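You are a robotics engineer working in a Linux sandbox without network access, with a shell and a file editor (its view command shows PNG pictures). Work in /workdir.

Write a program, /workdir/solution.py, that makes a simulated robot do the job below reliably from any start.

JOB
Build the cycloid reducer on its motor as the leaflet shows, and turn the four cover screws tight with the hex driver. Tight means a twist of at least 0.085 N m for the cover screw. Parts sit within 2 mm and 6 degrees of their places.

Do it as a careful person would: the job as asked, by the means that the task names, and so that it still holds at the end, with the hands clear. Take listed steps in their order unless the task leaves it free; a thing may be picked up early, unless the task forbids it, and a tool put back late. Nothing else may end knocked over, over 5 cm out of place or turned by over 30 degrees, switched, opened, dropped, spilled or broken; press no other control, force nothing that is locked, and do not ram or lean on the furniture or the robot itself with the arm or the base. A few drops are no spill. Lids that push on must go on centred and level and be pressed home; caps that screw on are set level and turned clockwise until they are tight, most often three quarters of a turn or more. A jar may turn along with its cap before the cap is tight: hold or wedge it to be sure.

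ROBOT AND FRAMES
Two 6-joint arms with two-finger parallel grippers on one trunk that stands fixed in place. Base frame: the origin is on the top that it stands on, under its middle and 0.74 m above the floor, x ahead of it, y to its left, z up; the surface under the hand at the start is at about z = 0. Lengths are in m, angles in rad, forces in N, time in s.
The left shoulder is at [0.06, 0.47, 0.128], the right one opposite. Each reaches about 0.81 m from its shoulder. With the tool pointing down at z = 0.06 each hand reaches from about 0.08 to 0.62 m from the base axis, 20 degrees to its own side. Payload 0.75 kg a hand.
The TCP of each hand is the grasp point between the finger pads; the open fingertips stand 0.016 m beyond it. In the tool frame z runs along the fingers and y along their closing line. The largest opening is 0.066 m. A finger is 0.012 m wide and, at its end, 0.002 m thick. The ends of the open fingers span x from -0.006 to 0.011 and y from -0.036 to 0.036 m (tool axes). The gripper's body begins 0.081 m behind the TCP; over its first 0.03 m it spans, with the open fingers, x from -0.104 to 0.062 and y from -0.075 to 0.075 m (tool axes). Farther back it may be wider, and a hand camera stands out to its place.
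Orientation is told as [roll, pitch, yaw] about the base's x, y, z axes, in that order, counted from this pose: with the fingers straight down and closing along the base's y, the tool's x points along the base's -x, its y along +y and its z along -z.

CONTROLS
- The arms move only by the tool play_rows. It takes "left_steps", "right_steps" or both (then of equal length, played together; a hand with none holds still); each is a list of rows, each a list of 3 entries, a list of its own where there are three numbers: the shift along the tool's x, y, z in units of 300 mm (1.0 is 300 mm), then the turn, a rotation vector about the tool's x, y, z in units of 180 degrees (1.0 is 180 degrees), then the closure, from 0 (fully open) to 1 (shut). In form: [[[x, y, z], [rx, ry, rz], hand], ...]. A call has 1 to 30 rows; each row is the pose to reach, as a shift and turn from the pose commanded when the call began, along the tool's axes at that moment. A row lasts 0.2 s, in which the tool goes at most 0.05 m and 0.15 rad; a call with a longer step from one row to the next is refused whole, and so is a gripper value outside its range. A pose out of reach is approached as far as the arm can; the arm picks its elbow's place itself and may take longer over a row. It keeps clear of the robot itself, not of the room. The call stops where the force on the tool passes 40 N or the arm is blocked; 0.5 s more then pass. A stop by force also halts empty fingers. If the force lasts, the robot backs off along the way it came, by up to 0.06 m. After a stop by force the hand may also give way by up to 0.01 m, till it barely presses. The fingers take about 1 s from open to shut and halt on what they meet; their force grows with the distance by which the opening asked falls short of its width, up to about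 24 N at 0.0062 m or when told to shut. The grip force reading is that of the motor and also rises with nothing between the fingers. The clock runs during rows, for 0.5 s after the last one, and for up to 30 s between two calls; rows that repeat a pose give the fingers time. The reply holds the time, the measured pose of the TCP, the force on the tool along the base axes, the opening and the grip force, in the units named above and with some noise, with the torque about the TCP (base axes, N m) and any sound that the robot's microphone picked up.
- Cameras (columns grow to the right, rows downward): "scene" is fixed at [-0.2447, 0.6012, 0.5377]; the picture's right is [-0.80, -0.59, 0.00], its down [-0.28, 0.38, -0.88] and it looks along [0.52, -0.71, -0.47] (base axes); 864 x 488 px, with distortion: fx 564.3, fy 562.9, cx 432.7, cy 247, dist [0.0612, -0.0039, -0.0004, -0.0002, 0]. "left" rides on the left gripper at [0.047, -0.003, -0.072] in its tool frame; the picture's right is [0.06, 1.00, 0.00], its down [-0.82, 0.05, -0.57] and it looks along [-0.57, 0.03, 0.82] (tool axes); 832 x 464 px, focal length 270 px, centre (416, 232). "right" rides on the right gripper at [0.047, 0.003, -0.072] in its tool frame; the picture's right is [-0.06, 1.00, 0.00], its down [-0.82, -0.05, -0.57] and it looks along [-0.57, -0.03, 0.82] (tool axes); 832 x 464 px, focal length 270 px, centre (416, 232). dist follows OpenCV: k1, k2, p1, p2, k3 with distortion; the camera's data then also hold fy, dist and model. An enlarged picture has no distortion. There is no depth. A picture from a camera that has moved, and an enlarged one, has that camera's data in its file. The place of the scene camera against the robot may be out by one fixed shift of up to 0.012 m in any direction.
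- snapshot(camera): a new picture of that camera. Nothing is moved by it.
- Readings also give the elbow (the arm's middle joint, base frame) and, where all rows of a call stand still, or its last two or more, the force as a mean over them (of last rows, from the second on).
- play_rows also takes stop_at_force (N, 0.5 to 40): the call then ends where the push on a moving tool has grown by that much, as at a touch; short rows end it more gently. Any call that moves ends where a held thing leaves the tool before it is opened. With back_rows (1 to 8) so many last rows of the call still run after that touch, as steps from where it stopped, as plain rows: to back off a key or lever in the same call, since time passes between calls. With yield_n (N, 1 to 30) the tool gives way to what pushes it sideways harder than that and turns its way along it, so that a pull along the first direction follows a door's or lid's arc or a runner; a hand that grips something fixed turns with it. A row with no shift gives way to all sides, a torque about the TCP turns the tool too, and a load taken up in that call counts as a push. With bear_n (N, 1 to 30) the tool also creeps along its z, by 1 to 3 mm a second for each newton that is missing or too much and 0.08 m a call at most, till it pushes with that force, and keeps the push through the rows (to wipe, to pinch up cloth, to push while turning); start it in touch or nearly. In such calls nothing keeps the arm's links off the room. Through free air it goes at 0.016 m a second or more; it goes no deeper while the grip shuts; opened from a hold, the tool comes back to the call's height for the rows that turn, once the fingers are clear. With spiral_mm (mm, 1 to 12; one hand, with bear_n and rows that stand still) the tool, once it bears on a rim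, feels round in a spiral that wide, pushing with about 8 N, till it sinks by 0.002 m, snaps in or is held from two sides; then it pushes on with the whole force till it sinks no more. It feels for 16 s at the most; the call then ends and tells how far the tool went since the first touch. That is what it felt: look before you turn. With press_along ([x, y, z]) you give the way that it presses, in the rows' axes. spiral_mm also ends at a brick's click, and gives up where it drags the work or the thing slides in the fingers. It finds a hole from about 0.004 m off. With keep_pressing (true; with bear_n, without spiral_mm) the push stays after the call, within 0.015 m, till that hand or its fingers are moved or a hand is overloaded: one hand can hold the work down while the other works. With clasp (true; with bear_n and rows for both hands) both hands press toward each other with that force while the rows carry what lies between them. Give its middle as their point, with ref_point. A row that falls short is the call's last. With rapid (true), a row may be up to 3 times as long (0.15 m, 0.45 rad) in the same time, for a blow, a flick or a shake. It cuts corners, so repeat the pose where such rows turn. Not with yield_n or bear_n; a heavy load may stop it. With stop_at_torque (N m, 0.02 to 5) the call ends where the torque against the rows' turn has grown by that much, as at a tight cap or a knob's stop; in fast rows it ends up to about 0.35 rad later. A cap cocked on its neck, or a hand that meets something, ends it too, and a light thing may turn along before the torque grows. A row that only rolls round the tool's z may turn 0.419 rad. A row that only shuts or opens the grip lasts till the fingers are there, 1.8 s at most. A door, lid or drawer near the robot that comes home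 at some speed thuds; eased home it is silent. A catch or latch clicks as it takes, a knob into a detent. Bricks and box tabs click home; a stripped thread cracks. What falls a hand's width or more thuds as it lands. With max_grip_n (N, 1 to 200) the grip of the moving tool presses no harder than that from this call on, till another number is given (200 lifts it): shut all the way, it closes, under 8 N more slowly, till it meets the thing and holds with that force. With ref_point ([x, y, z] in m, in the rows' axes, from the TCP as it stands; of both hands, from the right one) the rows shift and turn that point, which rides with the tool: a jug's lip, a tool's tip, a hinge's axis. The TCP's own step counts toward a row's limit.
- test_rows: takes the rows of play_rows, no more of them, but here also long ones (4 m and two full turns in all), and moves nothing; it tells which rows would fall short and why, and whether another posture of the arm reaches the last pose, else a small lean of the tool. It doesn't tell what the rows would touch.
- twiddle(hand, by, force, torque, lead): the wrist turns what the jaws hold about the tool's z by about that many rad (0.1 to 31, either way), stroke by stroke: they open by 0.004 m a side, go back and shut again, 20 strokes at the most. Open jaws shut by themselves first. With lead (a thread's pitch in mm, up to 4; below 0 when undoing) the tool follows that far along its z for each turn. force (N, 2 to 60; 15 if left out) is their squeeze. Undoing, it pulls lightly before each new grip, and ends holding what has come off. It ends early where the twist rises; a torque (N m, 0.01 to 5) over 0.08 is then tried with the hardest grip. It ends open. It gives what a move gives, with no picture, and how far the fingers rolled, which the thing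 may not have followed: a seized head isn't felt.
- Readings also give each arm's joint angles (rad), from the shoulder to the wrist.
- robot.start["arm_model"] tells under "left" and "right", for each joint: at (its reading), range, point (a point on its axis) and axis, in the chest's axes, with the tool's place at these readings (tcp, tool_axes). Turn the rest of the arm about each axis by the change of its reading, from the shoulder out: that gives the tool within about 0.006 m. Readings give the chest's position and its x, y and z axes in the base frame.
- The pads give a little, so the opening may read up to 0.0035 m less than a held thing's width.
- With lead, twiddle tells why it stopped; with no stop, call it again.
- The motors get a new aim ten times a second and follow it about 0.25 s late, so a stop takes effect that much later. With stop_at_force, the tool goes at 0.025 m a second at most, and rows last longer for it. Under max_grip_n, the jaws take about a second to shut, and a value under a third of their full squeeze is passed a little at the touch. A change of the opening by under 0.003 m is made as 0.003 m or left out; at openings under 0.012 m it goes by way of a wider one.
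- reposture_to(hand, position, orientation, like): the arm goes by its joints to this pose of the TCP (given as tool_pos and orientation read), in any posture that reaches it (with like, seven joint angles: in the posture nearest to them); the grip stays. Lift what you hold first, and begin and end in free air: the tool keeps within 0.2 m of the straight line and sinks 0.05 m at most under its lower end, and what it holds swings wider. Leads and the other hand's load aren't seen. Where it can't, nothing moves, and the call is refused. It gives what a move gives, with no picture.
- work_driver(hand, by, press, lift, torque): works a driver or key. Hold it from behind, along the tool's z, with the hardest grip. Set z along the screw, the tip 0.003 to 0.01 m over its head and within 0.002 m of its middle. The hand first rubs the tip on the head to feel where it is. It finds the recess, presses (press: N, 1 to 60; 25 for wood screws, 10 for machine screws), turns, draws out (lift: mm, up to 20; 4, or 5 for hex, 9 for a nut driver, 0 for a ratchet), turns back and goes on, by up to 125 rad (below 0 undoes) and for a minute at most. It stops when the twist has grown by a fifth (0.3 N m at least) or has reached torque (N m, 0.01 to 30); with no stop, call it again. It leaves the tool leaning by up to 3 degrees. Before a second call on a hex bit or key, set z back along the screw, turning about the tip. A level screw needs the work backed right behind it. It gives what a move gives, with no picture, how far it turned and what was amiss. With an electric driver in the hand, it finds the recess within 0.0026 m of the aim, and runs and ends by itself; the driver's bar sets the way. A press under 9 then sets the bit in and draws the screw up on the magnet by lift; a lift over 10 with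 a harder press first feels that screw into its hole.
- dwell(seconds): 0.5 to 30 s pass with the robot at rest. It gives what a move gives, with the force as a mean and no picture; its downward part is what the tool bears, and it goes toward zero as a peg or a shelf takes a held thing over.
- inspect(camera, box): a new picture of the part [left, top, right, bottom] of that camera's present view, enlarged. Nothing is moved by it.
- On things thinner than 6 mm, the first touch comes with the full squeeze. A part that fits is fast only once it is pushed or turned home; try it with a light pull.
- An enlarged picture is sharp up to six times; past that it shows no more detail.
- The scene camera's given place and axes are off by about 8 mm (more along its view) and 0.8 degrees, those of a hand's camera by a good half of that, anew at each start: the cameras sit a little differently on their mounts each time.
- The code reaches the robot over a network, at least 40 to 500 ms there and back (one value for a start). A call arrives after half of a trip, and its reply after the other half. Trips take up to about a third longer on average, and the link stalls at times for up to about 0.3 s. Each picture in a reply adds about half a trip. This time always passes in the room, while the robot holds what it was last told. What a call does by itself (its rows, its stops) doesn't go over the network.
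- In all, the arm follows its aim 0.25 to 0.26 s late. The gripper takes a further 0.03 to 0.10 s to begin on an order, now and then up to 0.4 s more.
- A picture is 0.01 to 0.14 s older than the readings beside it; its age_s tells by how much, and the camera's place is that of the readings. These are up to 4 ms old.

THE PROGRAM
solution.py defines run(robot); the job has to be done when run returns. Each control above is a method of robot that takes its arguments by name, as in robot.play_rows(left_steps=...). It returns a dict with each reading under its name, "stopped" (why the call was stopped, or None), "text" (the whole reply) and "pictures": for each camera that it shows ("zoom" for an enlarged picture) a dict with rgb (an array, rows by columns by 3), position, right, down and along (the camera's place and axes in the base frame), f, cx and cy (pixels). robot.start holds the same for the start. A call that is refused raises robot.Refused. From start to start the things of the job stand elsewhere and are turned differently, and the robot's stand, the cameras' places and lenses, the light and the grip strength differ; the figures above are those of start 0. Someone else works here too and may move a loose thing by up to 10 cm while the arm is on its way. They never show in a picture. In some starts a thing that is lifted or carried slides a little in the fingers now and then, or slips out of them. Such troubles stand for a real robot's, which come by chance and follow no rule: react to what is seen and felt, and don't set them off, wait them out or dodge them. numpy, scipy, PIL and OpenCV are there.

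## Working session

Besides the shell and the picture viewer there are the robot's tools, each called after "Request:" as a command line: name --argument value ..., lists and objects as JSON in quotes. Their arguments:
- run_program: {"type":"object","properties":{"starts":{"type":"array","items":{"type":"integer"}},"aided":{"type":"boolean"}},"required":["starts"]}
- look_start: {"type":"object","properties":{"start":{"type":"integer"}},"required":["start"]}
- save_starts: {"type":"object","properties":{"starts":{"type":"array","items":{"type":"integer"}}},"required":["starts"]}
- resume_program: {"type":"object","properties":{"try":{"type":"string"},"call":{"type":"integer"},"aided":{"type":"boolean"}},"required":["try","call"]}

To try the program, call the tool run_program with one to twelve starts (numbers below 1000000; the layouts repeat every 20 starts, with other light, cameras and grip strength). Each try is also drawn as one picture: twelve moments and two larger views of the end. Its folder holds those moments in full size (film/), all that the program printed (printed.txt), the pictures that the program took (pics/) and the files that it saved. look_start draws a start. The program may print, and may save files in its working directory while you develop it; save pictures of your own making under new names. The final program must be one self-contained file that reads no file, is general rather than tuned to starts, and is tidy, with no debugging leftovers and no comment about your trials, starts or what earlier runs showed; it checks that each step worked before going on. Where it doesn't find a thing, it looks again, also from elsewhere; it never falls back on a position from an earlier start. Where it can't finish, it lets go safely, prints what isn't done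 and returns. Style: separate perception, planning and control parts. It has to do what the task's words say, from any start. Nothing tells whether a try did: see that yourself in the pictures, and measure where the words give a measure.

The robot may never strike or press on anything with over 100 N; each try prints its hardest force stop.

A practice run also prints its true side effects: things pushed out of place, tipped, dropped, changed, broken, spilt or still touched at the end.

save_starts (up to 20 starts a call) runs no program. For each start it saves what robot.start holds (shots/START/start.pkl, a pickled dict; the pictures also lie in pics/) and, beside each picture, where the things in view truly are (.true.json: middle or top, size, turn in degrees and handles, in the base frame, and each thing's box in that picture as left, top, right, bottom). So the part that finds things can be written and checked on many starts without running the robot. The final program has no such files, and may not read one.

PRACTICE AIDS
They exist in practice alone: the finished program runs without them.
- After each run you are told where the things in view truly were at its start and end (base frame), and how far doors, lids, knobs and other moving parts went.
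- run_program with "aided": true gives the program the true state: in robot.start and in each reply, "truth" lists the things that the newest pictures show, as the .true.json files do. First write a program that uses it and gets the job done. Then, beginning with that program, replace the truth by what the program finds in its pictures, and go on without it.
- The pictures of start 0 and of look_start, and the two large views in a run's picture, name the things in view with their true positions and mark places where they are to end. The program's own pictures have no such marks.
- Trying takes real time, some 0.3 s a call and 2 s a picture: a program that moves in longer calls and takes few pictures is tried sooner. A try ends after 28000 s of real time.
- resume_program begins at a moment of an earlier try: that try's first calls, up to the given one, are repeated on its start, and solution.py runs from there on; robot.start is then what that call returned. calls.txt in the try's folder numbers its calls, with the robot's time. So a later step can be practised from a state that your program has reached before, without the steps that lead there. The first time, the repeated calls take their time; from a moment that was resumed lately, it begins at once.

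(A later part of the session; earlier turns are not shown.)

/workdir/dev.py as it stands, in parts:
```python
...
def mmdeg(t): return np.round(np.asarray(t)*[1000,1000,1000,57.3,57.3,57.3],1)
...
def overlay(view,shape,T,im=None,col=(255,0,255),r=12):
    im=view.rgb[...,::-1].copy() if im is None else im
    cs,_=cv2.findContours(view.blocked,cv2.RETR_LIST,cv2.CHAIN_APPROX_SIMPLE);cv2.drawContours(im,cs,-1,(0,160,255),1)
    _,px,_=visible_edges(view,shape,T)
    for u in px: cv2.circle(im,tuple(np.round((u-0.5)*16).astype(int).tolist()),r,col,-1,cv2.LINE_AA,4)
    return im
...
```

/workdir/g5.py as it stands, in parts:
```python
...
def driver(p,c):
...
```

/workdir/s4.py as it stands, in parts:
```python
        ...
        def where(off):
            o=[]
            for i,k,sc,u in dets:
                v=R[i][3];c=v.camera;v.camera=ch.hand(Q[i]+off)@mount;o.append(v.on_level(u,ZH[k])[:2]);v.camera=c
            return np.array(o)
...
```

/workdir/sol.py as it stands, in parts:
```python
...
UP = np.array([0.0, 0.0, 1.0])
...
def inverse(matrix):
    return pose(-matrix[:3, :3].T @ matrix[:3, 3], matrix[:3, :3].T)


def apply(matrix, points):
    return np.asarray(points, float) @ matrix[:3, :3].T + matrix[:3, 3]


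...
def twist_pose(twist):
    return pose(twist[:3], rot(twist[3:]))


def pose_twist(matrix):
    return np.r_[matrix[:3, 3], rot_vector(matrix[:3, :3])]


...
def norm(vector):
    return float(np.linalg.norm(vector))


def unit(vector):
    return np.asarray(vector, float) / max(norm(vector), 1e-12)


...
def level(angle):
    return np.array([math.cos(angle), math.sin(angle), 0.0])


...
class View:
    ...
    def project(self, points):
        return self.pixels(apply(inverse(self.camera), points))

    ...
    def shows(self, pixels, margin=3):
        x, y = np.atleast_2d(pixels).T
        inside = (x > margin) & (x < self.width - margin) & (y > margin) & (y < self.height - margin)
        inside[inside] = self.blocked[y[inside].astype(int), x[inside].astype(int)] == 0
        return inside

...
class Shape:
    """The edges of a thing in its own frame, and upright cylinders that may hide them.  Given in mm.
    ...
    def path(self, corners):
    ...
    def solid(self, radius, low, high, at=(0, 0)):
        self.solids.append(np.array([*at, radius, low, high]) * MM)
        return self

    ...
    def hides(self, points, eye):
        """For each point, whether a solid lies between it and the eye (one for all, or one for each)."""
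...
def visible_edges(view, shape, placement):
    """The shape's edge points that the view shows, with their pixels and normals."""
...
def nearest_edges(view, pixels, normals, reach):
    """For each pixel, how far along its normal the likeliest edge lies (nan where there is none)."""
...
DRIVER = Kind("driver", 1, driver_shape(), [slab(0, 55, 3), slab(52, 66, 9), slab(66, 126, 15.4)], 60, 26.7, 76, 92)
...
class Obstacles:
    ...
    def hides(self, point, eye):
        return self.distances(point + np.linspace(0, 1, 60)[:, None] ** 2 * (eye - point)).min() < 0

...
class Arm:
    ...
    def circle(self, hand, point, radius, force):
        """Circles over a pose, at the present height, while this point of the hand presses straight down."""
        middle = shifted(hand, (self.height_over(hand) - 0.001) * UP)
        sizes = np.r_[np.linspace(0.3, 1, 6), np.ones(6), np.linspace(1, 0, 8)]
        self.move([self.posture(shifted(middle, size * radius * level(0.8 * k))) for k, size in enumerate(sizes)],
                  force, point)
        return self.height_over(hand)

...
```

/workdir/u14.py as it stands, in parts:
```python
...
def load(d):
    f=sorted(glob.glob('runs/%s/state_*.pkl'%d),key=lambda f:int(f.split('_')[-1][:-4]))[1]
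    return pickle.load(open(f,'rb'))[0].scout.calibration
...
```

```bash
cd /workdir && grep -n "held_driver\|stroke\|TROUBLE\|seated_screw\|stow\|take\|TEXT" runs/052_start7/log.txt | sed -n '20,140p' | cut -c1-200; ls u2*.py; cat u27.py
```

```text
89:[747 1034s]  122_seated_screw 0.82/193 [ 0.2  0.1  6.3 -0.1 -0.   0. ] true-err [-3.6 -2.3  0. ] tilt 0 0.1s
91:[752 1039s]   123_held_driver 0.70/539 [ 0.1 -0.   0.1 -0.4 -0.3 -0.2] true-err [-3.9 -1.8  0.1] tilt 1 0.1s
92:[752 1039s]   124_held_driver 0.70/539 [ 0.1 -0.   0.1 -0.4 -0.3 -0.2] true-err [-3.9 -1.8  0.1] tilt 1 0.1s
93:[755 1048s]  stroke -> 192>66 tip [ 0.1  0.6 -0.1] True end 66  top 105.0 held [-0.  -0.1  0.  -0.1] T [0.105]
95:[760 1055s]   125_held_driver 0.71/549 [-0.2  0.4  0.3  1.1  0.7  0.1] true-err [-3.3 -2.4 -0.2] tilt 1 0.1s
96:[763 1064s]  stroke -> 190>66 tip [-1.3 -0.6 -3.6] True end 66  top 104.7 held [ 0.7 -1.8  0.3 -0.6] T [0.105]
98:[768 1071s]   126_held_driver 0.74/554 [-0.   0.1 -0.   0.5  0.4 -0.1] true-err [-3.5 -2.4  0.2] tilt 0 0.1s
99:[771 1079s]  stroke -> 190>66 tip [ 0.9 -0.2  0. ] False end 66  top 104.3 held [ 1.  -2.5  0.3 -0.8] T [0.104]
101:[776 1086s]   127_held_driver 0.72/553 [ 0.1 -0.1  0.  -0.2 -0.2  0.1] true-err [-4.  -2.1 -0.1] tilt 1 0.1s
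102:[779 1095s]  stroke -> 190>66 tip [-0.8  0.  -1.2] True end 66  top 104.3 held [ 0.8 -2.2  0.4 -0.7] T [0.104]
104:[784 1102s]   128_held_driver 0.75/562 [-0.3  0.3  0.3  1.2  1.3 -0.1] true-err [-3.6 -1.8 -0.4] tilt 1 0.1s
105:[787 1111s]  stroke -> 190>66 tip [-0.5 -0.3 -3.7] True end 66  top 104.0 held [ 2.2 -4.   0.7 -1.8] T [0.104]
107:[792 1118s]   129_held_driver 0.74/571 [-0.4  0.4 -0.   0.7  0.8  0.2] true-err [-3.9 -2.2 -0.5] tilt 1 0.1s
108:[795 1127s]  stroke -> 190>66 tip [ 0.2 -0.9 -3.7] True end 66  top 103.6 held [ 3.3 -5.4  0.8 -2.4] T [0.104]
110:[800 1134s]   130_held_driver 0.73/572 [-0.1  0.1 -0.   0.   0.2 -0. ] true-err [-3.5 -1.8 -0.2] tilt 0 0.1s
111:[803 1143s]  stroke -> 190>66 tip [ 0.2 -0.3 -3.5] True end 66  top 103.3 held [ 3.6 -5.6  0.8 -2.7] T [0.103]
113:[808 1150s]   131_held_driver 0.71/578 [-0.2  0.2  0.1  0.7  0.6  0.1] true-err [-3.4 -1.9 -0. ] tilt 0 0.1s
114:[811 1159s]  stroke -> 190>66 tip [ 0.6 -1.  -0. ] True end 66  top 102.9 held [ 4.3 -6.7  1.1 -3.2] T [0.103]
116:[816 1166s]   132_held_driver 0.70/577 [-0.3  0.3  0.3  0.5  0.7  0.1] true-err [-4.1 -1.8  0.2] tilt 0 0.1s
117:[816 1166s]   133_held_driver 0.70/578 [-0.3  0.3  0.3  0.3  0.4  0.1] true-err [-4.1 -1.8  0.1] tilt 0 0.1s
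118:[819 1175s]  stroke -> 190>66 tip [ 1.  -0.4  0.2] False end 66  top 102.6 held [ 5.  -7.4  1.4 -3.5] T [0.103]
120:[824 1182s]   134_held_driver 0.72/575 [ 0.  -0.   0.2  0.7  0.5  0.1] true-err [-4.1 -2.3 -0.1] tilt 0 0.1s
121:[827 1190s]  stroke -> 190>66 tip [ 0.4 -1.6  0.2] False end 66  top 102.6 held [ 5.3 -8.2  1.8 -3.9] T [0.103]
122:[827 1190s]  stow 
124:[829 1194s]    135_held_driver 0.63/573 [-0.1 -0.  -0.1 -0.1  0.1 -0.1] true-err [-5.3 -2.1 -0.9] tilt 1 0.1s
125:[829 1194s]    136_held_driver 0.65/574 [-0.  -0.1 -0.  -0.2  0.1 -0.1] true-err [-5.3 -2.1 -0.9] tilt 1 0.1s
130:[838 1210s]    137_held_driver 0.64/579 [-0.1  0.1 -0.   0.9  0.6 -0. ] true-err [-4.2 -3.1 -0.5] tilt 1 0.1s
131:[838 1210s]    138_held_driver 0.65/577 [-0.1  0.1 -0.2  1.4  0.9 -0.2] true-err [-4.2 -3.1 -0.6] tilt 1 0.1s
136:[863 1241s]  take right driver at [ 282. -207.   66.] lean 42 cost 0.0
140:[889 1275s]  take -> w 26.0
141:[890 1275s]  142_held_driver 0.68/526 [ 0.9 -0.6  0.2  0.6 -1.  -0.1] true-err [-4.8 -2.2 -0.3] tilt 1 0.1s
142:[890 1275s]  143_held_driver 0.68/526 [ 1.  -0.6  0.2  0.7 -0.9 -0.1] true-err [-4.7 -2.2 -0.3] tilt 1 0.1s
143:[893 1284s]  144_held_driver 0.72/530 [ 0.2 -0.1 -0.   0.7  0.7 -0.4] true-err [-3.9 -2.  -0.2] tilt 1 0.1s
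145:[895 1284s]  146_seated_screw 0.85/168 [-0.   0.3  4.  -0.1  0.  -0. ] true-err [-3.8 -2.1  0.7] tilt 0 0.1s
147:[900 1289s]   147_held_driver 0.70/528 [-0.1  0.1 -0.  -0.1 -0.2  0.2] true-err [-3.6 -2.   0.5] tilt 1 0.1s
148:[903 1298s]  stroke -> 192>66 tip [ 0.3  0.6 -0.5] False end 66  top 102.7 held [ 0.3 -0.7 -0.  -0.4] T [0.102]
150:[908 1304s]   148_held_driver 0.74/542 [-0.   0.4  0.1  1.5  0.6  0.2] true-err [-4.2 -2.2 -0.2] tilt 1 0.1s
151:[911 1313s]  stroke -> 190>66 tip [ 0.4 -1.2 -0.3] False end 66  top 102.7 held [ 0.6 -2.9  0.1 -0.6] T [0.102]
153:[916 1320s]   149_held_driver 0.72/538 [ 0.3 -0.3  0.1  0.1 -0.  -0.2] true-err [-4.3 -2.1 -0.1] tilt 1 0.1s
154:[919 1329s]  stroke -> 190>66 tip [-0.9  0.1 -0.7] False end 66  top 102.7 held [ 0.3 -2.7  0.2 -0.6] T [0.102]
156:[924 1336s]   150_held_driver 0.69/536 [-0.1  0.2 -0.  -0.3 -0.5  0.1] true-err [-4.2 -1.8  0.4] tilt 1 0.1s
157:[924 1336s]   151_held_driver 0.69/536 [-0.1  0.2 -0.  -0.3 -0.5  0.1] true-err [-4.2 -1.8  0.4] tilt 1 0.1s
158:[927 1346s]  stroke -> 190>66 tip [-1.3 -0.2 -1. ] False end 66  top 102.7 held [-0.1 -2.5  0.1 -0.2] T [0.102]
160:[932 1353s]   152_held_driver 0.72/537 [-0.   0.  -0.1 -0.2 -0.2  0.1] true-err [-3.4 -1.9 -0.4] tilt 1 0.1s
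161:[935 1361s]  stroke -> 190>66 tip [ 0.1 -0.2 -1. ] True end 66  top 102.7 held [-0.3 -2.3  0.1  0. ] T [0.102]
163:[940 1368s]   153_held_driver 0.74/553 [-0.3  0.3  0.4  1.2  1.6 -0.2] true-err [-3.7 -2.2  0.1] tilt 1 0.1s
164:[943 1377s]  stroke -> 190>66 tip [ 0.4 -0.5 -1. ] False end 66  top 102.4 held [ 1.5 -4.2  0.6 -1.3] T [0.102]
166:[948 1384s]   154_held_driver 0.73/549 [ 0.   0.1  0.  -0.2 -0.6  0.3] true-err [-4.2 -1.9 -0.6] tilt 1 0.1s
167:[951 1393s]  stroke -> 190>66 tip [ 0.1  0.  -1.2] False end 66  top 102.4 held [ 0.9 -3.9  0.5 -0.8] T [0.101]
169:[956 1400s]   155_held_driver 0.75/549 [ 0.2 -0.2  0.   0.1  0.  -0. ] true-err [-4.  -1.8  0.2] tilt 1 0.1s
170:[959 1408s]  stroke -> 190>66 tip [ 2.5 -0.9 -1.3] False end 66  top 102.4 held [ 0.7 -3.9  0.6 -0.8] T [0.101]
172:[964 1415s]   156_held_driver 0.73/544 [ 0.1 -0.1 -0.  -0.2 -0.2  0.1] true-err [-4.1 -2.3  0.6] tilt 1 0.1s
173:[967 1424s]  stroke -> 190>66 tip [-0.4 -0.5 -2.4] True end 66  top 102.4 held [ 0.5 -3.6  0.5 -0.6] T [0.101]
175:[972 1431s]   157_held_driver 0.73/548 [-0.1  0.   0.   0.   0.4 -0.2] true-err [-3.9 -2.3  0.6] tilt 1 0.1s
176:[975 1440s]  stroke -> 190>66 tip [ 0.4  0.8 -1.5] True end 66  top 102.0 held [ 0.9 -3.7  0.6 -1. ] T [0.101]
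178:[980 1447s]   158_held_driver 0.71/555 [-0.   0.2  0.7  0.6  0.2 -0. ] true-err [-3.4 -2.6 -0.3] tilt 0 0.1s
179:[983 1456s]  stroke -> 190>66 tip [ 1.8 -1.6 -1.3] False end 66  top 101.7 held [ 1.  -4.5  1.3 -1.1] T [0.1]
181:[988 1463s]   159_held_driver 0.75/551 [-0.   0.  -0.  -0.4 -0.4  0.2] true-err [-3.5 -1.7  0.1] tilt 1 0.1s
182:[991 1472s]  stroke -> 190>66 tip [-0.6 -0.5 -2.7] True end 66  top 101.7 held [ 0.7 -4.1  1.3 -0.7] T [0.1]
184:[996 1479s]   160_held_driver 0.75/557 [-0.1 -0.  -0.   0.2  0.5  0.1] true-err [-4.1 -2.1  0.3] tilt 0 0.1s
185:[999 1488s]  stroke -> 190>66 tip [-0.3 -0.7 -5. ] True end 66  top 101.4 held [ 1.3 -4.4  1.3 -1.2] T [0.1]
187:[1004 1494s]   161_held_driver 0.67/573 [-0.4  0.4  0.3  2.   2.  -0. ] true-err [-3.9 -1.8  0.2] tilt 1 0.1s
188:[1004 1494s]   162_held_driver 0.71/564 [-0.3  0.3 -0.1  0.6  0.7 -0.1] true-err [-3.9 -1.9 -0.2] tilt 1 0.1s
189:[1007 1503s]  stroke -> 190>66 tip [ 0.9 -0.8 -1.5] False end 66  top 101.0 held [ 2.2 -5.5  1.3 -1.8] T [0.1]
191:[1012 1511s]   163_held_driver 0.74/561 [ 0.1 -0.1  0.1 -0.1 -0.2  0. ] true-err [-3.8 -2.3  0.5] tilt 1 0.1s
192:[1015 1520s]  stroke -> 190>66 tip [ 0.9 -1.2 -1.5] True end 66  top 101.0 held [ 1.8 -5.2  1.3 -1.6] T [0.099]
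194:[1020 1527s]   164_held_driver 0.74/570 [-0.   0.1 -0.   0.4  0.3 -0. ] true-err [-3.7 -2.3 -0.4] tilt 0 0.1s
195:[1023 1536s]  stroke -> 190>66 tip [ 0.2 -1.2 -1.7] False end 66  top 100.7 held [ 2.  -5.8  1.4 -1.7] T [0.099]
197:[1028 1543s]   165_held_driver 0.73/576 [-0.4  0.5  0.1  1.3  0.9 -0. ] true-err [-3.6 -2.4  0.1] tilt 1 0.1s
198:[1031 1552s]  stroke -> 190>66 tip [ 1.  -0.5 -1.6] False end 66  top 100.7 held [ 3.1 -7.9  1.7 -2.4] T [0.099]
200:[1036 1559s]   166_held_driver 0.72/575 [-0.2  0.3  0.   0.6  0.3  0.1] true-err [-4.4 -1.4  0.1] tilt 0 0.1s
201:[1039 1568s]  stroke -> 190>66 tip [ 1.2 -0.9 -1.5] False end 66  top 100.7 held [ 3.5 -8.9  1.8 -2.6] T [0.099]
202:[1039 1568s]  stow 
204:[1041 1572s]    167_held_driver 0.70/576 [ 0.  -0.1  0.  -0.1 -0.  -0.1] true-err [-5.1 -2.9 -0.4] tilt 0 0.1s
209:[1051 1589s]    168_held_driver 0.65/577 [-0.4  0.4  0.6  0.3  0.7  0.3] true-err [-5.  -2.4 -0.7] tilt 2 0.1s
210:[1051 1589s]    169_held_driver 0.69/574 [-0.5  0.5  0.4  1.3  1.3 -0.1] true-err [-5.1 -2.3 -0.9] tilt 2 0.1s
215:[1076 1619s]  take right driver at [ 281. -207.   66.] lean 36 cost 0.0
219:[1102 1653s]  take -> w 26.0
220:[1103 1653s]  173_held_driver 0.68/594 [ 0.3 -0.6  0.1  0.4 -0.5 -0.4] true-err [-4.8 -2.6 -0.5] tilt 1 0.1s
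221:[1103 1653s]  174_held_driver 0.69/598 [ 0.4 -0.6  0.1  0.6 -0.4 -0.4] true-err [-4.7 -2.7 -0.5] tilt 1 0.1s
222:[1106 1661s]  175_held_driver 0.72/591 [-0.   0.1  0.1  1.1  0.3  0.3] true-err [-3.5 -2.3 -0.1] tilt 0 0.1s
224:[1108 1661s]  177_seated_screw 0.88/193 [ 0.1  0.   0.4 -0.6  0.   0. ] true-err [-3.6 -2.4  0.1] tilt 0 0.1s
226:[1113 1666s]   178_held_driver 0.72/589 [ 0.   0.1 -0.1 -0.1  0.  -0.2] true-err [-4.  -2.1  0.5] tilt 1 0.1s
227:[1116 1673s]  stroke -> 164>100 tip [-1.1  0.8 -1.3] True end 100  top 99.1 held [ 0.6 -1.1  0.  -0.5] T [0.099]
229:[1121 1678s]   179_held_driver 0.75/588 [-0.3  0.9 -0.1  0.6  0.4  0.1] true-err [-3.8 -1.8 -0.8] tilt 2 0.1s
230:[1123 1684s]   TEXT play_rows stopped in row 7 (right hand): the torque grew by the amount asked; the commanded pose is now the measured one
231:[1124 1686s]  stroke -> 164>100 tip [-0.4 -1.  -3.7] True end 119 STOP top 98.9 held [ 1.8 -2.5 -0.1 -1.1] T [0.099]
233:[1129 1691s]   180_held_driver 0.74/588 [0.  0.  0.3 0.3 0.  2.3] true-err [-3.7 -2.2  0.3] tilt 0 0.1s
234:[1132 1697s]  stroke -> 123>100 tip [ 1.1 -0.1 -4.1] True end 100  top 98.8 held [ 2.1 -2.6  0.2 -1.3] T [0.099]
236:[1137 1702s]   181_held_driver 0.50/591 [-0.1  1.5 -0.7  2.9  1.4  7.2] true-err [-3.3 -1.1 -0.2] tilt 5 0.1s
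237:[1137 1702s]   182_held_driver 0.53/540 [-0.1  1.3 -0.2  4.4  1.4  3.5] true-err [-3.4 -1.4  0.3] tilt 5 0.1s
238:[1140 1710s]  stroke -> 164>100 tip [-1.9  1.7 -2.6] True end 100  top 98.7 held [ 5.7 -7.7  0.4 -3.9] T [0.099]
240:[1145 1715s]   183_held_driver 0.47/570 [ 0.5 -0.2  1.   3.3  0.   9. ] true-err [-3.7 -1.4 -0.5] tilt 5 0.1s
241:[1145 1715s]   184_held_driver 0.44/559 [ 1.1 -2.8  4.2  3.5  0.1  7.3] true-err [-3.2 -4.   2.7] tilt 5 0.1s
242:[1145 1715s] TROUBLE Trouble('the driver does not lie in the fingers as it should')
244:[1149 1719s]  185_held_driver 0.47/576 [0.6 0.  0.6 2.4 0.2 9.1] true-err [-3.8 -0.8 -1.1] tilt 5 0.1s
245:[1149 1719s]  186_held_driver 0.41/515 [ 0.7 -0.1  1.8  5.1  1.   1.7] true-err [-3.7 -0.9  0.2] tilt 5 0.1s
246:[1149 1719s] TROUBLE Trouble('the driver does not lie in the fingers as it should')
248:[1152 1722s]  187_held_driver 0.47/574 [0.5 0.  0.6 2.3 0.1 9.2] true-err [-4.1 -0.8 -1.4] tilt 5 0.1s
249:[1152 1722s]  188_held_driver 0.40/560 [ 1.6 -2.8  3.8  3.6  0.8  6.2] true-err [-3.  -3.6  1.8] tilt 5 0.1s
250:[1152 1722s] TROUBLE Trouble('the driver does not lie in the fingers as it should')
252:[1155 1725s]  189_held_driver 0.47/574 [0.6 0.  0.6 2.5 0.2 8.9] true-err [-3.4 -1.3 -0.7] tilt 5 0.1s
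253:[1155 1725s]  190_held_driver 0.44/558 [ 1.4 -2.6  3.8  3.7  0.5  7.2] true-err [-2.6 -3.9  2.5] tilt 5 0.1s
254:[1155 1725s] TROUBLE Trouble('the driver does not lie in the fingers as it should')
u2.py
u20.py
u21.py
u22.py
u23.py
u24.py
u25.py
u26.py
u27.py
from u26 import *
def fit_h(view,hand,held,sh,play=1):
    view.blocked[:]=0
    pads = hand @ pose(PAD)
    guesses = [turned(hand @ held, pads[:3, 3], turn * hand[:3, 1]) @ pose(s*UP) for turn in spans(0.1, 0.05) for s in (0,0.003)]
    return locate(view, sh, guesses, 0.003 * play, [0.002, 0.0007, 0.002, 0.025, 0.04, 0.025], 0.3*MM, keep=6,frame=pads)
data=[]
for f in sorted(glob.glob(D+'*_held*.pkl')+glob.glob('runs/044_start16/fits/*held_screw.pkl')): data.append((f,pickle.load(open(f,'rb'))))
import itertools
def ev(**kw):
    sh=held_shape(**kw);r=[fit_h(a[0],a[2],a[3],sh) for _,(n,a,k,P,tr) in data];return r
if __name__=='__main__':
  best=dict(R=4.9,zt=21.4,rs=3.28,rt=2.75,z0=0.5,zb=16.2);sc=lambda r:np.mean([f.share for f in r]);b=sc(ev(**best));print(b)
  for it in range(2):
    for k,d in (('rs',.05),('zt',.3),('zb',.3),('rt',.1),('z0',.5)):
        for s in (1,-1):
            while True:
                t=dict(best);t[k]+=s*d;x=sc(ev(**t))
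                if x>b+.002: b,best=x,t
                else: break
    print(b,best)
  ims=[];sh=held_shape(**best)
  for (fn,(n,a,k,P0,tr)),f in zip(data,ev(**best)):
    v=a[0];P=f.pose;im=v.rgb[...,::-1].astype(float);im=(255*(im/255)**0.6).astype(np.uint8)
    c=v.project(apply(P,0.018*UP));x0,y0=int(c[0]-100),int(c[1]-80)
    im=cv2.resize(im[y0:y0+200,x0:x0+200],None,fx=1.4,fy=1.4,interpolation=cv2.INTER_CUBIC)
    for u in visible_edges(v,sh,P)[1]: cv2.circle(im,tuple(np.round(((u-(x0,y0))*1.4-.5)*16).astype(int).tolist()),8,(255,0,255),-1,cv2.LINE_AA,4)
    ims.append(im);G['truth']=tr
    print(fn[-18:-15],'%.2f/%d'%(f.share,f.count),mmdeg(difference(P,a[2]@a[3])),'tilt %.1f'%(angle_between(P[:3,2],UP)/DEG),terr(SCREW,P))
  ims=ims[:18];cv2.imwrite('v/m.png',np.vstack([np.hstack(ims[k:k+6]) for k in (0,6,12)]))
```

```bash
cd /workdir && cat > u28.py <<'E'
from dev import *
D='runs/052_start7/fits/'
n,a,k,P,tr=pickle.load(open(D+'175_held_driver.pkl','rb'));v=a[0]
print(v.f,v.width,v.height,[t for t in tr if 'driver' in t['name']])
im=v.rgb[...,::-1].astype(float);im=(255*(im/255)**0.7).astype(np.uint8)
s=2.2
im=cv2.resize(im,None,fx=s,fy=s,interpolation=cv2.INTER_CUBIC)
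for u in visible_edges(v,DRIVER.shape,P)[1]: cv2.circle(im,tuple(np.round((u*s-.5)*16).astype(int).tolist()),12,(255,0,255),-1,cv2.LINE_AA,4)
cv2.imwrite('v/m.png',im[:, 300:1600])
print(apply(inverse(P),v.camera[:3,3])*1000)
E
python3 u28.py
```

```text
274.0 832 464 [{'name': 'stubby hex driver', 'centre': [0.262, 0.041, 0.187], 'size': [0.027, 0.031, 0.126], 'yaw': 75.0, 'tilt': 0, 'foot_top_z': [0.124, 0.25]}]
[-39.8  63.9 125.3]
```

View /workdir/v/m.png

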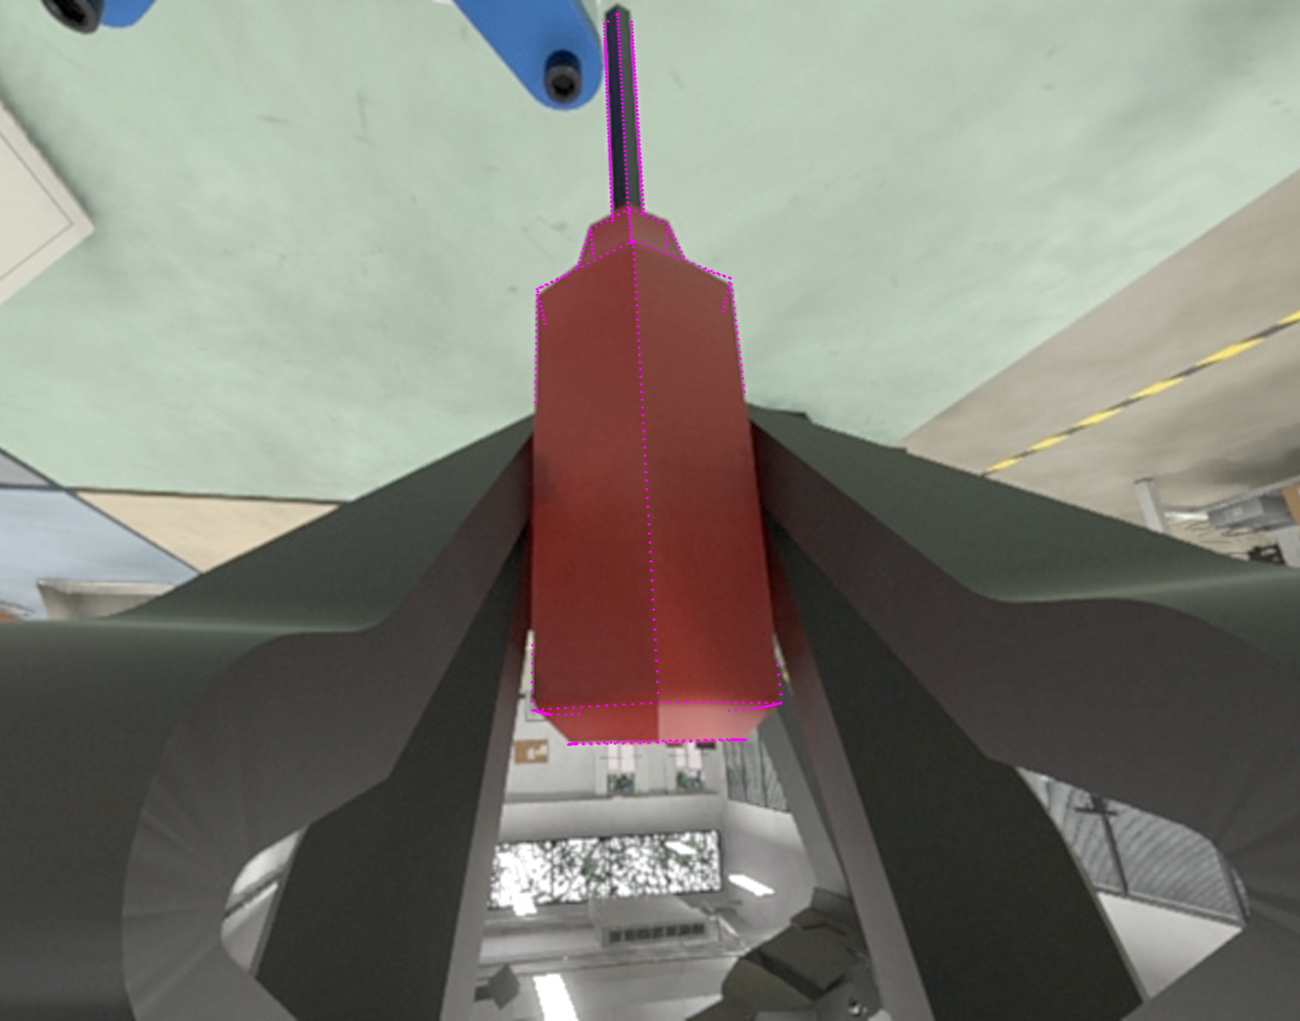

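```bash
cd /workdir && ls runs/*/fits/*driver.pkl | sed 's/fits\/[0-9]*_//' | sort | uniq -c | head -40; cat src/d_chain2.py | head -30; grep -n "HANDLE_PAD\|^PAD\|^HOVER\|^CLEAR\|^PLAY\|^MISSES" src/*.py; cat src/e3_grasp.py | head -40
```

```text
      3 runs/052_start7/fallen_driver.pkl
     61 runs/052_start7/held_driver.pkl
      3 runs/052_start7/resting_driver.pkl
      2 runs/052_start7/seated_driver.pkl
class Calibration:
    """Finds both arms' errors, and the motor's place, from the views that they had of it."""

    ARM_SPREAD = np.r_[np.array([1.5, 1.0, 1.0, 1.0, 3.0, 3.0, 3.0]) * DEG, [0.7 * MM] * 3, [0.25 * DEG] * 3]
    VIEW_SPREAD = np.r_[[0.25 * MM] * 3, [0.1 * DEG] * 3]

    def __init__(self, chains):
        self.chains, self.sightings, self.motor = chains, [], None

    def count(self, chain):
        return sum(sighting[0] is chain for sighting in self.sightings)

    def add(self, chain, angles, fit):
        """Takes in a fit of the motor that was made with the arm at these angles."""
        if self.motor is None:
            self.motor = pose([*fit.pose[:2, 3], PLATE_HEIGHT], rot_z(heading(fit.pose[:3, 0])))
        spread = np.linalg.inv(fit.information + np.eye(6)) + np.diag(self.VIEW_SPREAD ** 2)
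        self.sightings.append((chain, angles, inverse(chain.true_hand(angles)) @ fit.pose, np.linalg.inv(spread)))
        for width in (1e4, 100, 30, 12):
            self.refine(width)

    def refine(self, width):
        """One step of least squares, in which views that miss by much more than width count for little."""
        stiffness = np.r_[np.tile(self.ARM_SPREAD ** -2.0, 2), 1, 1, 1]
        values = np.concatenate([np.r_[c.swivel, c.offsets, c.tip] for c in self.chains] + [np.zeros(3)])
        matrix, pull = np.diag(stiffness), stiffness * values
        turn = self.motor[:3, :3]
        for chain, angles, in_hand, information in self.sightings:
            hand, points, axes = chain.true_frames(angles)
            seen = hand @ in_hand
src/a_math.py:19:PAD = np.array([3.0, 0, 14.0]) * MM
src/a_math.py:20:HANDLE_PAD = np.array([2.0, 0, 4.0]) * MM
src/c3_fit.py:50:    pads = hand @ pose(HANDLE_PAD if kind is DRIVER else PAD)
src/e3_grasp.py:8:PLAY = 0.009
src/e3_grasp.py:9:HOVER = 0.035
src/e3_grasp.py:10:CLEAR = 0.018
src/e3_grasp.py:13:MISSES = [0 * UP] * 2 + [(0.001 + 0.0001 * k) * level(2.4 * k) for k in range(7)]
src/e4_drive.py:11:    return pose(DRIVER.hold * UP - rotation @ HANDLE_PAD, rotation)
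src/e4_drive.py:16:    return turned(held, HANDLE_PAD, share * rot_vector(turn_onto(held[:3, 2], straight[:3, 2])))
# ======================================================================================
# Planning: views and grasps
# ======================================================================================

TIP_CORNERS = np.array([[8.6, 0, 17.0], [-1.25, 0, 16.7]]) * MM
FULL_OPENING = 0.066
STRADDLE = 0.032
PLAY = 0.009
HOVER = 0.035
CLEAR = 0.018

# Shifts to try one after the other where something does not go in.
MISSES = [0 * UP] * 2 + [(0.001 + 0.0001 * k) * level(2.4 * k) for k in range(7)]

Grasp = collections.namedtuple("Grasp", "hand width cost")
Plan = collections.namedtuple("Plan", "cost arm grasp target", defaults=(math.inf, None, None, None))


def vantage(chain, mount, point, rotation, distance, off_axis=14 * DEG):
    """The joint angles at which the camera sees the point from this distance, clear of the fingers."""
    sight = mount[:3, 3] + distance * np.array([-math.sin(off_axis), 0, math.cos(off_axis)])
    return chain.reach(pose(point - rotation @ sight, rotation))


def survey_postures(chain, aside):
    """Postures from which one arm's camera covers its half of the bench, moved outward by aside."""
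    postures = []
    for x, y, yaw, pitch in ((0.16, 0.22, 0, 0.42), (0.22, 0.22, 0, 0.2), (0.3, 0.22, 0, 0.05), (0.37, 0.22, 0, -0.12),
                             (0.42, 0.22, 0, -0.3), (0.27, 0.16, -1.1, -0.15)):
        options = (chain.reach(pose([x, (y + aside) * chain.outward, 0.32], hand_rotation(yaw * chain.outward, pitch - less)))
                   for less in (0, 0.08, 0.16, 0.24, 0.32))
        postures += [angles for angles in options if strain(chain, angles) < math.inf][:1]
    return postures


def choose_vantage(obstacles, arm, point, distance, pitches, setbacks):
    """An easy posture from which the arm has a free view of the point, or None."""
    options = []
    for rank, pitch in enumerate(pitches):
        for yaw in YAWS:
```

```bash
cd /workdir && cat > u29.py <<'E'
from dev import *
import glob
D='runs/052_start7/fits/'
def shape(r1=11.1,z1=126,R=15.4,z2=122.4,z3=66.5,r4=9.4,z4=61,r5=6.8,z5=52,rb=2.89,z0=0,rt=2.89,zc=0):
    s = Shape(1.0).solid(R*.857, z3, z2).solid(8.1, z4, 125.6).solid(5.6, z5, z4).solid(2.3, 1.0, z5)
    corners = np.array([level(k * math.pi / 3) for k in range(7)])
    for radius, height in ((r1, z1), (R, z2), (R, z3), (r5, z5)):
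        s.path(radius * corners + height * UP)
    for corner in corners[:6]:
        s.path([radius * corner + height * UP for radius, height in ((r5, z5), (r4, z4), (R, z3), (R, z2))])
        s.path([rb * corner + height * UP for height in (0.8, z5-1)])
    s.spacing=0.25
    return s.path(rt*corners+z0*UP)
def show(v,sh,P,c,w,s):
    im=v.rgb[...,::-1].astype(float);im=(255*(im/255)**0.6).astype(np.uint8)
    M=np.array([[s,0,-(c[0]-w)*s+ (s-1)/2],[0,s,-(c[1]-w)*s+(s-1)/2]])
    im=cv2.warpAffine(im,M,(int(2*w*s),int(2*w*s)),flags=cv2.INTER_CUBIC)
    for u in visible_edges(v,sh,P)[1]: cv2.circle(im,tuple(np.round(((u-(np.array(c)-w))*s-.5)*16).astype(int).tolist()),10,(255,0,255),-1,cv2.LINE_AA,4)
    return im
if __name__=='__main__':
    ims=[]
    for f in sorted(glob.glob(D+'*driver.pkl')):
        n,a,k,P,tr=pickle.load(open(f,'rb'));v=a[0]
        if 'held' not in f or f[-19:-16] in('123','143','175'):
            print(f,v.f,apply(inverse(P),v.camera[:3,3])*1000,v.project(P[:3,3]))
            if 'held' not in f: ims.append(overlay(v,shape(),P,r=8))
    cv2.imwrite('v/m.png',np.vstack([np.hstack(ims[k:k+2]) for k in (0,2,6)]))
E
python3 u29.py
```

```text
runs/052_start7/fits/116_fallen_driver.pkl 461.7 [-115.  -112.2  231.1] [408.8 -35.7]
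runs/052_start7/fits/117_resting_driver.pkl 269.6 [-41.1  68.2 179.1] [ 412.2 -129.5]
runs/052_start7/fits/123_held_driver.pkl 269.6 [-42.   67.  113.8] [423.7 -10. ]
runs/052_start7/fits/139_seated_driver.pkl 269.6 [-41.   66.4 185. ] [422.5 -79. ]
runs/052_start7/fits/140_fallen_driver.pkl 458.7 [-115.1 -111.3  231.7] [411.6 -38.9]
runs/052_start7/fits/141_resting_driver.pkl 269.6 [-41.2  69.1 179. ] [ 411.6 -129.2]
runs/052_start7/fits/143_held_driver.pkl 269.6 [-41.4  67.8 114.8] [426.3 -15.6]
runs/052_start7/fits/170_seated_driver.pkl 269.6 [-41.3  66.2 183.3] [418.7 -83.1]
runs/052_start7/fits/171_fallen_driver.pkl 463.3 [-117.2 -110.   231.8] [411.6 -36.4]
runs/052_start7/fits/172_resting_driver.pkl 275.4 [-41.5  66.1 186.5] [409.  -76.9]
runs/052_start7/fits/175_held_driver.pkl 274.0 [-39.8  63.9 125.3] [417.3  12.2]
```

View /workdir/v/m.png

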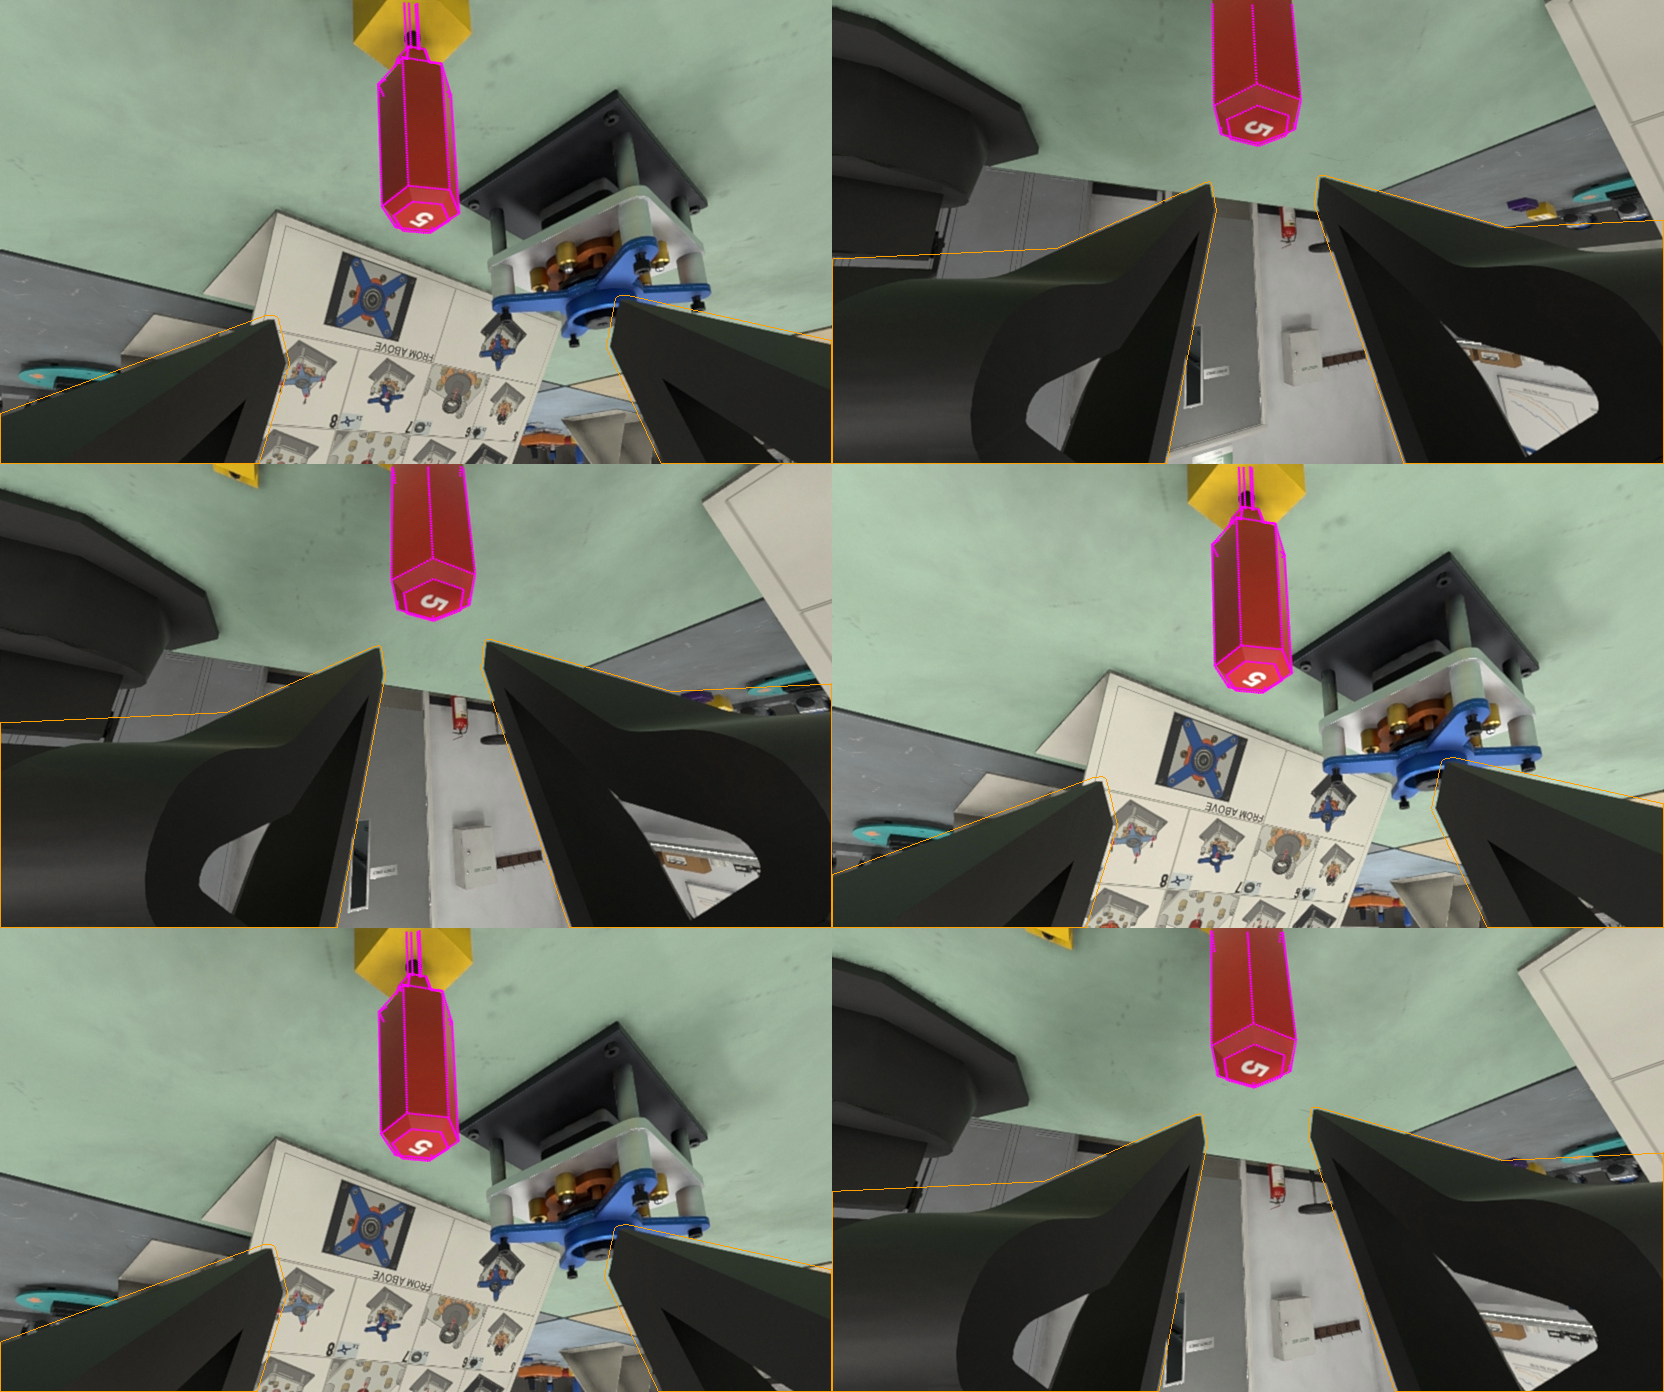

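```bash
cd /workdir && cat > u30.py <<'E'
from u29 import *
from scipy.optimize import least_squares
base=dict(r1=11.1,z1=126,R=15.4,z2=122.4,z3=66.5,r4=9.4,z4=61,r5=6.8,z5=52,rb=2.89,z0=0,rt=2.89)
names=['r1','R','z2','z3','r4','z4','r5','z5','rb']
C=np.array([level(k*math.pi/3) for k in range(7)])
def pts(p):
    out=[]
    def seg(a,b,n):
        t=(np.arange(n)+.5)/n;out.append(np.c_[a+t[:,None]*(b-a),np.tile(unit(b-a),(n,1))])
    for r,z,n in ((p['r1'],p['z1'],10),(p['R'],p['z2'],14),(p['R'],p['z3'],14),(p['r4'],p['z4'],8),(p['r5'],p['z5'],8),(p['rt'],p['z0'],10)):
        for k in range(6): seg(r*C[k]+z*UP,r*C[k+1]+z*UP,n)
    pr=[(p['r5'],p['z5']),(p['r4'],p['z4']),(p['R'],p['z3']),(p['R'],p['z2']),(p['r1'],p['z1'])]
    for c in C[:6]:
        for (a,b),n in zip(zip(pr,pr[1:]),(8,6,40,4)): seg(a[0]*c+a[1]*UP,b[0]*c+b[1]*UP,n)
        seg(p['rb']*c+1*UP,p['rb']*c+50*UP,30)
    o=np.vstack(out);return o[:,:3]*MM,o[:,3:]
data=[]
for f in sorted(glob.glob(D+'*driver.pkl')):
    if 'held' not in f or f.split('/')[-1][:3] in('123','131','143','160','175','178','179','180'):
        n,a,k,P,tr=pickle.load(open(f,'rb'));data.append([a[0],P,f.split('/')[-1]])
p=dict(base);sh=shape()
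for reach in (1.5,1.0,.7,.5,.5):
    X,T=pts(p);obs=[]
    for v,P,_ in data:
        eye=apply(inverse(P),v.camera[:3,3]);px=v.project(apply(P,X));ok=~sh.hides(X,eye)&v.shows(px)
        if 'held' not in _: ok&=X[:,2]>.045
        i=np.where(ok)[0];al=v.project(apply(P,X[i]+1e-4*T[i]))-px[i];al/=np.linalg.norm(al,axis=1,keepdims=True);nr=al[:,::-1]*(-1,1)
        d=nearest_edges(v,px[i],nr,max(1.6,reach*v.f*MM/norm(eye-.07*UP)));g=~np.isnan(d);obs.append((i[g],px[i][g]+d[g,None]*nr[g],nr[g]))
    def res(x):
        q=dict(p);q.update({n:p[n]+x[k] for k,n in enumerate(names)});X,_=pts(q)
        return np.concatenate([((v.project(apply(P@twist_pose(x[len(names)+6*j:][:6]*[.001,.001,.001,.01,.01,.01]),X[i]))-u)*nr).sum(1) for j,((v,P,_),(i,u,nr)) in enumerate(zip(data,obs))]+[x*.02])
    s=least_squares(res,np.zeros(len(names)+6*len(data)),loss='cauchy',f_scale=.3,max_nfev=15)
    for k,n in enumerate(names): p[n]+=s.x[k]
    for j,d in enumerate(data): d[1]=d[1]@twist_pose(s.x[len(names)+6*j:][:6]*[.001,.001,.001,.01,.01,.01])
    print({k:round(float(x),2) for k,x in p.items()},np.median(np.abs(s.fun)))
for v,P,f in data:
    P0=pickle.load(open(D+f,'rb'))[3];print(f,mmdeg(pose_twist(inverse(P0)@P)),'tilt',(P[:2,2]/DEG),'tip',P[:3,3]*1000)
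E
python3 u30.py
```

```text
{'r1': 11.06, 'z1': 126.0, 'R': 15.34, 'z2': 122.55, 'z3': 67.29, 'r4': 9.13, 'z4': 61.06, 'r5': 6.84, 'z5': 52.12, 'rb': 2.75, 'z0': 0.0, 'rt': 2.89} 0.24187819795668017
{'r1': 11.0, 'z1': 126.0, 'R': 15.28, 'z2': 122.6, 'z3': 67.67, 'r4': 9.03, 'z4': 61.16, 'r5': 6.89, 'z5': 52.43, 'rb': 2.72, 'z0': 0.0, 'rt': 2.89} 0.2196865711805926
{'r1': 11.0, 'z1': 126.0, 'R': 15.27, 'z2': 122.6, 'z3': 67.72, 'r4': 9.02, 'z4': 61.16, 'r5': 6.9, 'z5': 52.46, 'rb': 2.72, 'z0': 0.0, 'rt': 2.89} 0.22115715549389867
{'r1': 11.01, 'z1': 126.0, 'R': 15.29, 'z2': 122.6, 'z3': 67.7, 'r4': 9.02, 'z4': 61.11, 'r5': 6.9, 'z5': 52.43, 'rb': 2.72, 'z0': 0.0, 'rt': 2.89} 0.21955889671902987
{'r1': 11.01, 'z1': 126.0, 'R': 15.29, 'z2': 122.6, 'z3': 67.69, 'r4': 9.02, 'z4': 61.08, 'r5': 6.91, 'z5': 52.4, 'rb': 2.72, 'z0': 0.0, 'rt': 2.89} 0.21997526901099887
116_fallen_driver.pkl [-1.  -1.   0.6 -0.1  0.1 -0. ] tilt [0.  0.1] tip [ 280.6 -208.1    3.8]
117_resting_driver.pkl [-1.1  1.7  0.1  0.6  0.4  0. ] tilt [ 0.5 -0.8] tip [ 279.1 -205.7    2.9]
123_held_driver.pkl [-0.1  0.1 -0.2 -0.1 -0.1 -0. ] tilt [-0.2 -0. ] tip [265.5  71.  108.8]
131_held_driver.pkl [-0.3  0.5 -0.2  0.   0.  -0. ] tilt [ 0.3 -1. ] tip [264.7  70.9 105.8]
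139_seated_driver.pkl [-0.8  1.2  0.3  0.3  0.2 -0.4] tilt [ 0.6 -1. ] tip [ 279.1 -205.5    3.2]
140_fallen_driver.pkl [-1.  -1.   0.6 -0.1  0.1 -0. ] tilt [0.1 0.1] tip [ 280.6 -207.7    3.6]
141_resting_driver.pkl [-1.1  1.6  0.2  0.5  0.4 -0.1] tilt [ 0.5 -0.8] tip [ 279.  -205.8    3.2]
143_held_driver.pkl [ 0.  -0.  -0.1 -0.4 -0.3 -0.3] tilt [-1.  -0.4] tip [ 279.1 -207.4   66.5]
160_held_driver.pkl [-0.1  0.2 -0.1 -0.1 -0.1  0.1] tilt [ 0.4 -0.3] tip [264.7  71.  106.2]
170_seated_driver.pkl [-1.   1.1  0.3  0.3  0.3 -0.7] tilt [ 0.6 -0.9] tip [ 278.2 -205.9    3.3]
171_fallen_driver.pkl [-0.9 -0.9  0.6 -0.1  0.   0. ] tilt [0.  0.1] tip [ 280.1 -208.     3.7]
172_resting_driver.pkl [-1.1  1.9 -0.1  0.8  0.5 -0.1] tilt [ 0.6 -0.9] tip [ 278.7 -205.7    3. ]
175_held_driver.pkl [-0.4  0.7 -0.  -0.  -0.1 -0.4] tilt [ 0.1 -0.7] tip [258.8  38.6 123.9]
178_held_driver.pkl [-0.4  0.8 -0.1  0.  -0.1 -0.3] tilt [0.  0.2] tip [265.3  69.8 100.5]
179_held_driver.pkl [-0.2  0.4  0.  -0.3 -0.2  0.1] tilt [ 0.5 -1.3] tip [262.9  72.8 103.3]
180_held_driver.pkl [-0.1  0.2  0.  -0.4 -0.3  0.1] tilt [-0.1 -0.8] tip [265.   70.  104.3]
```

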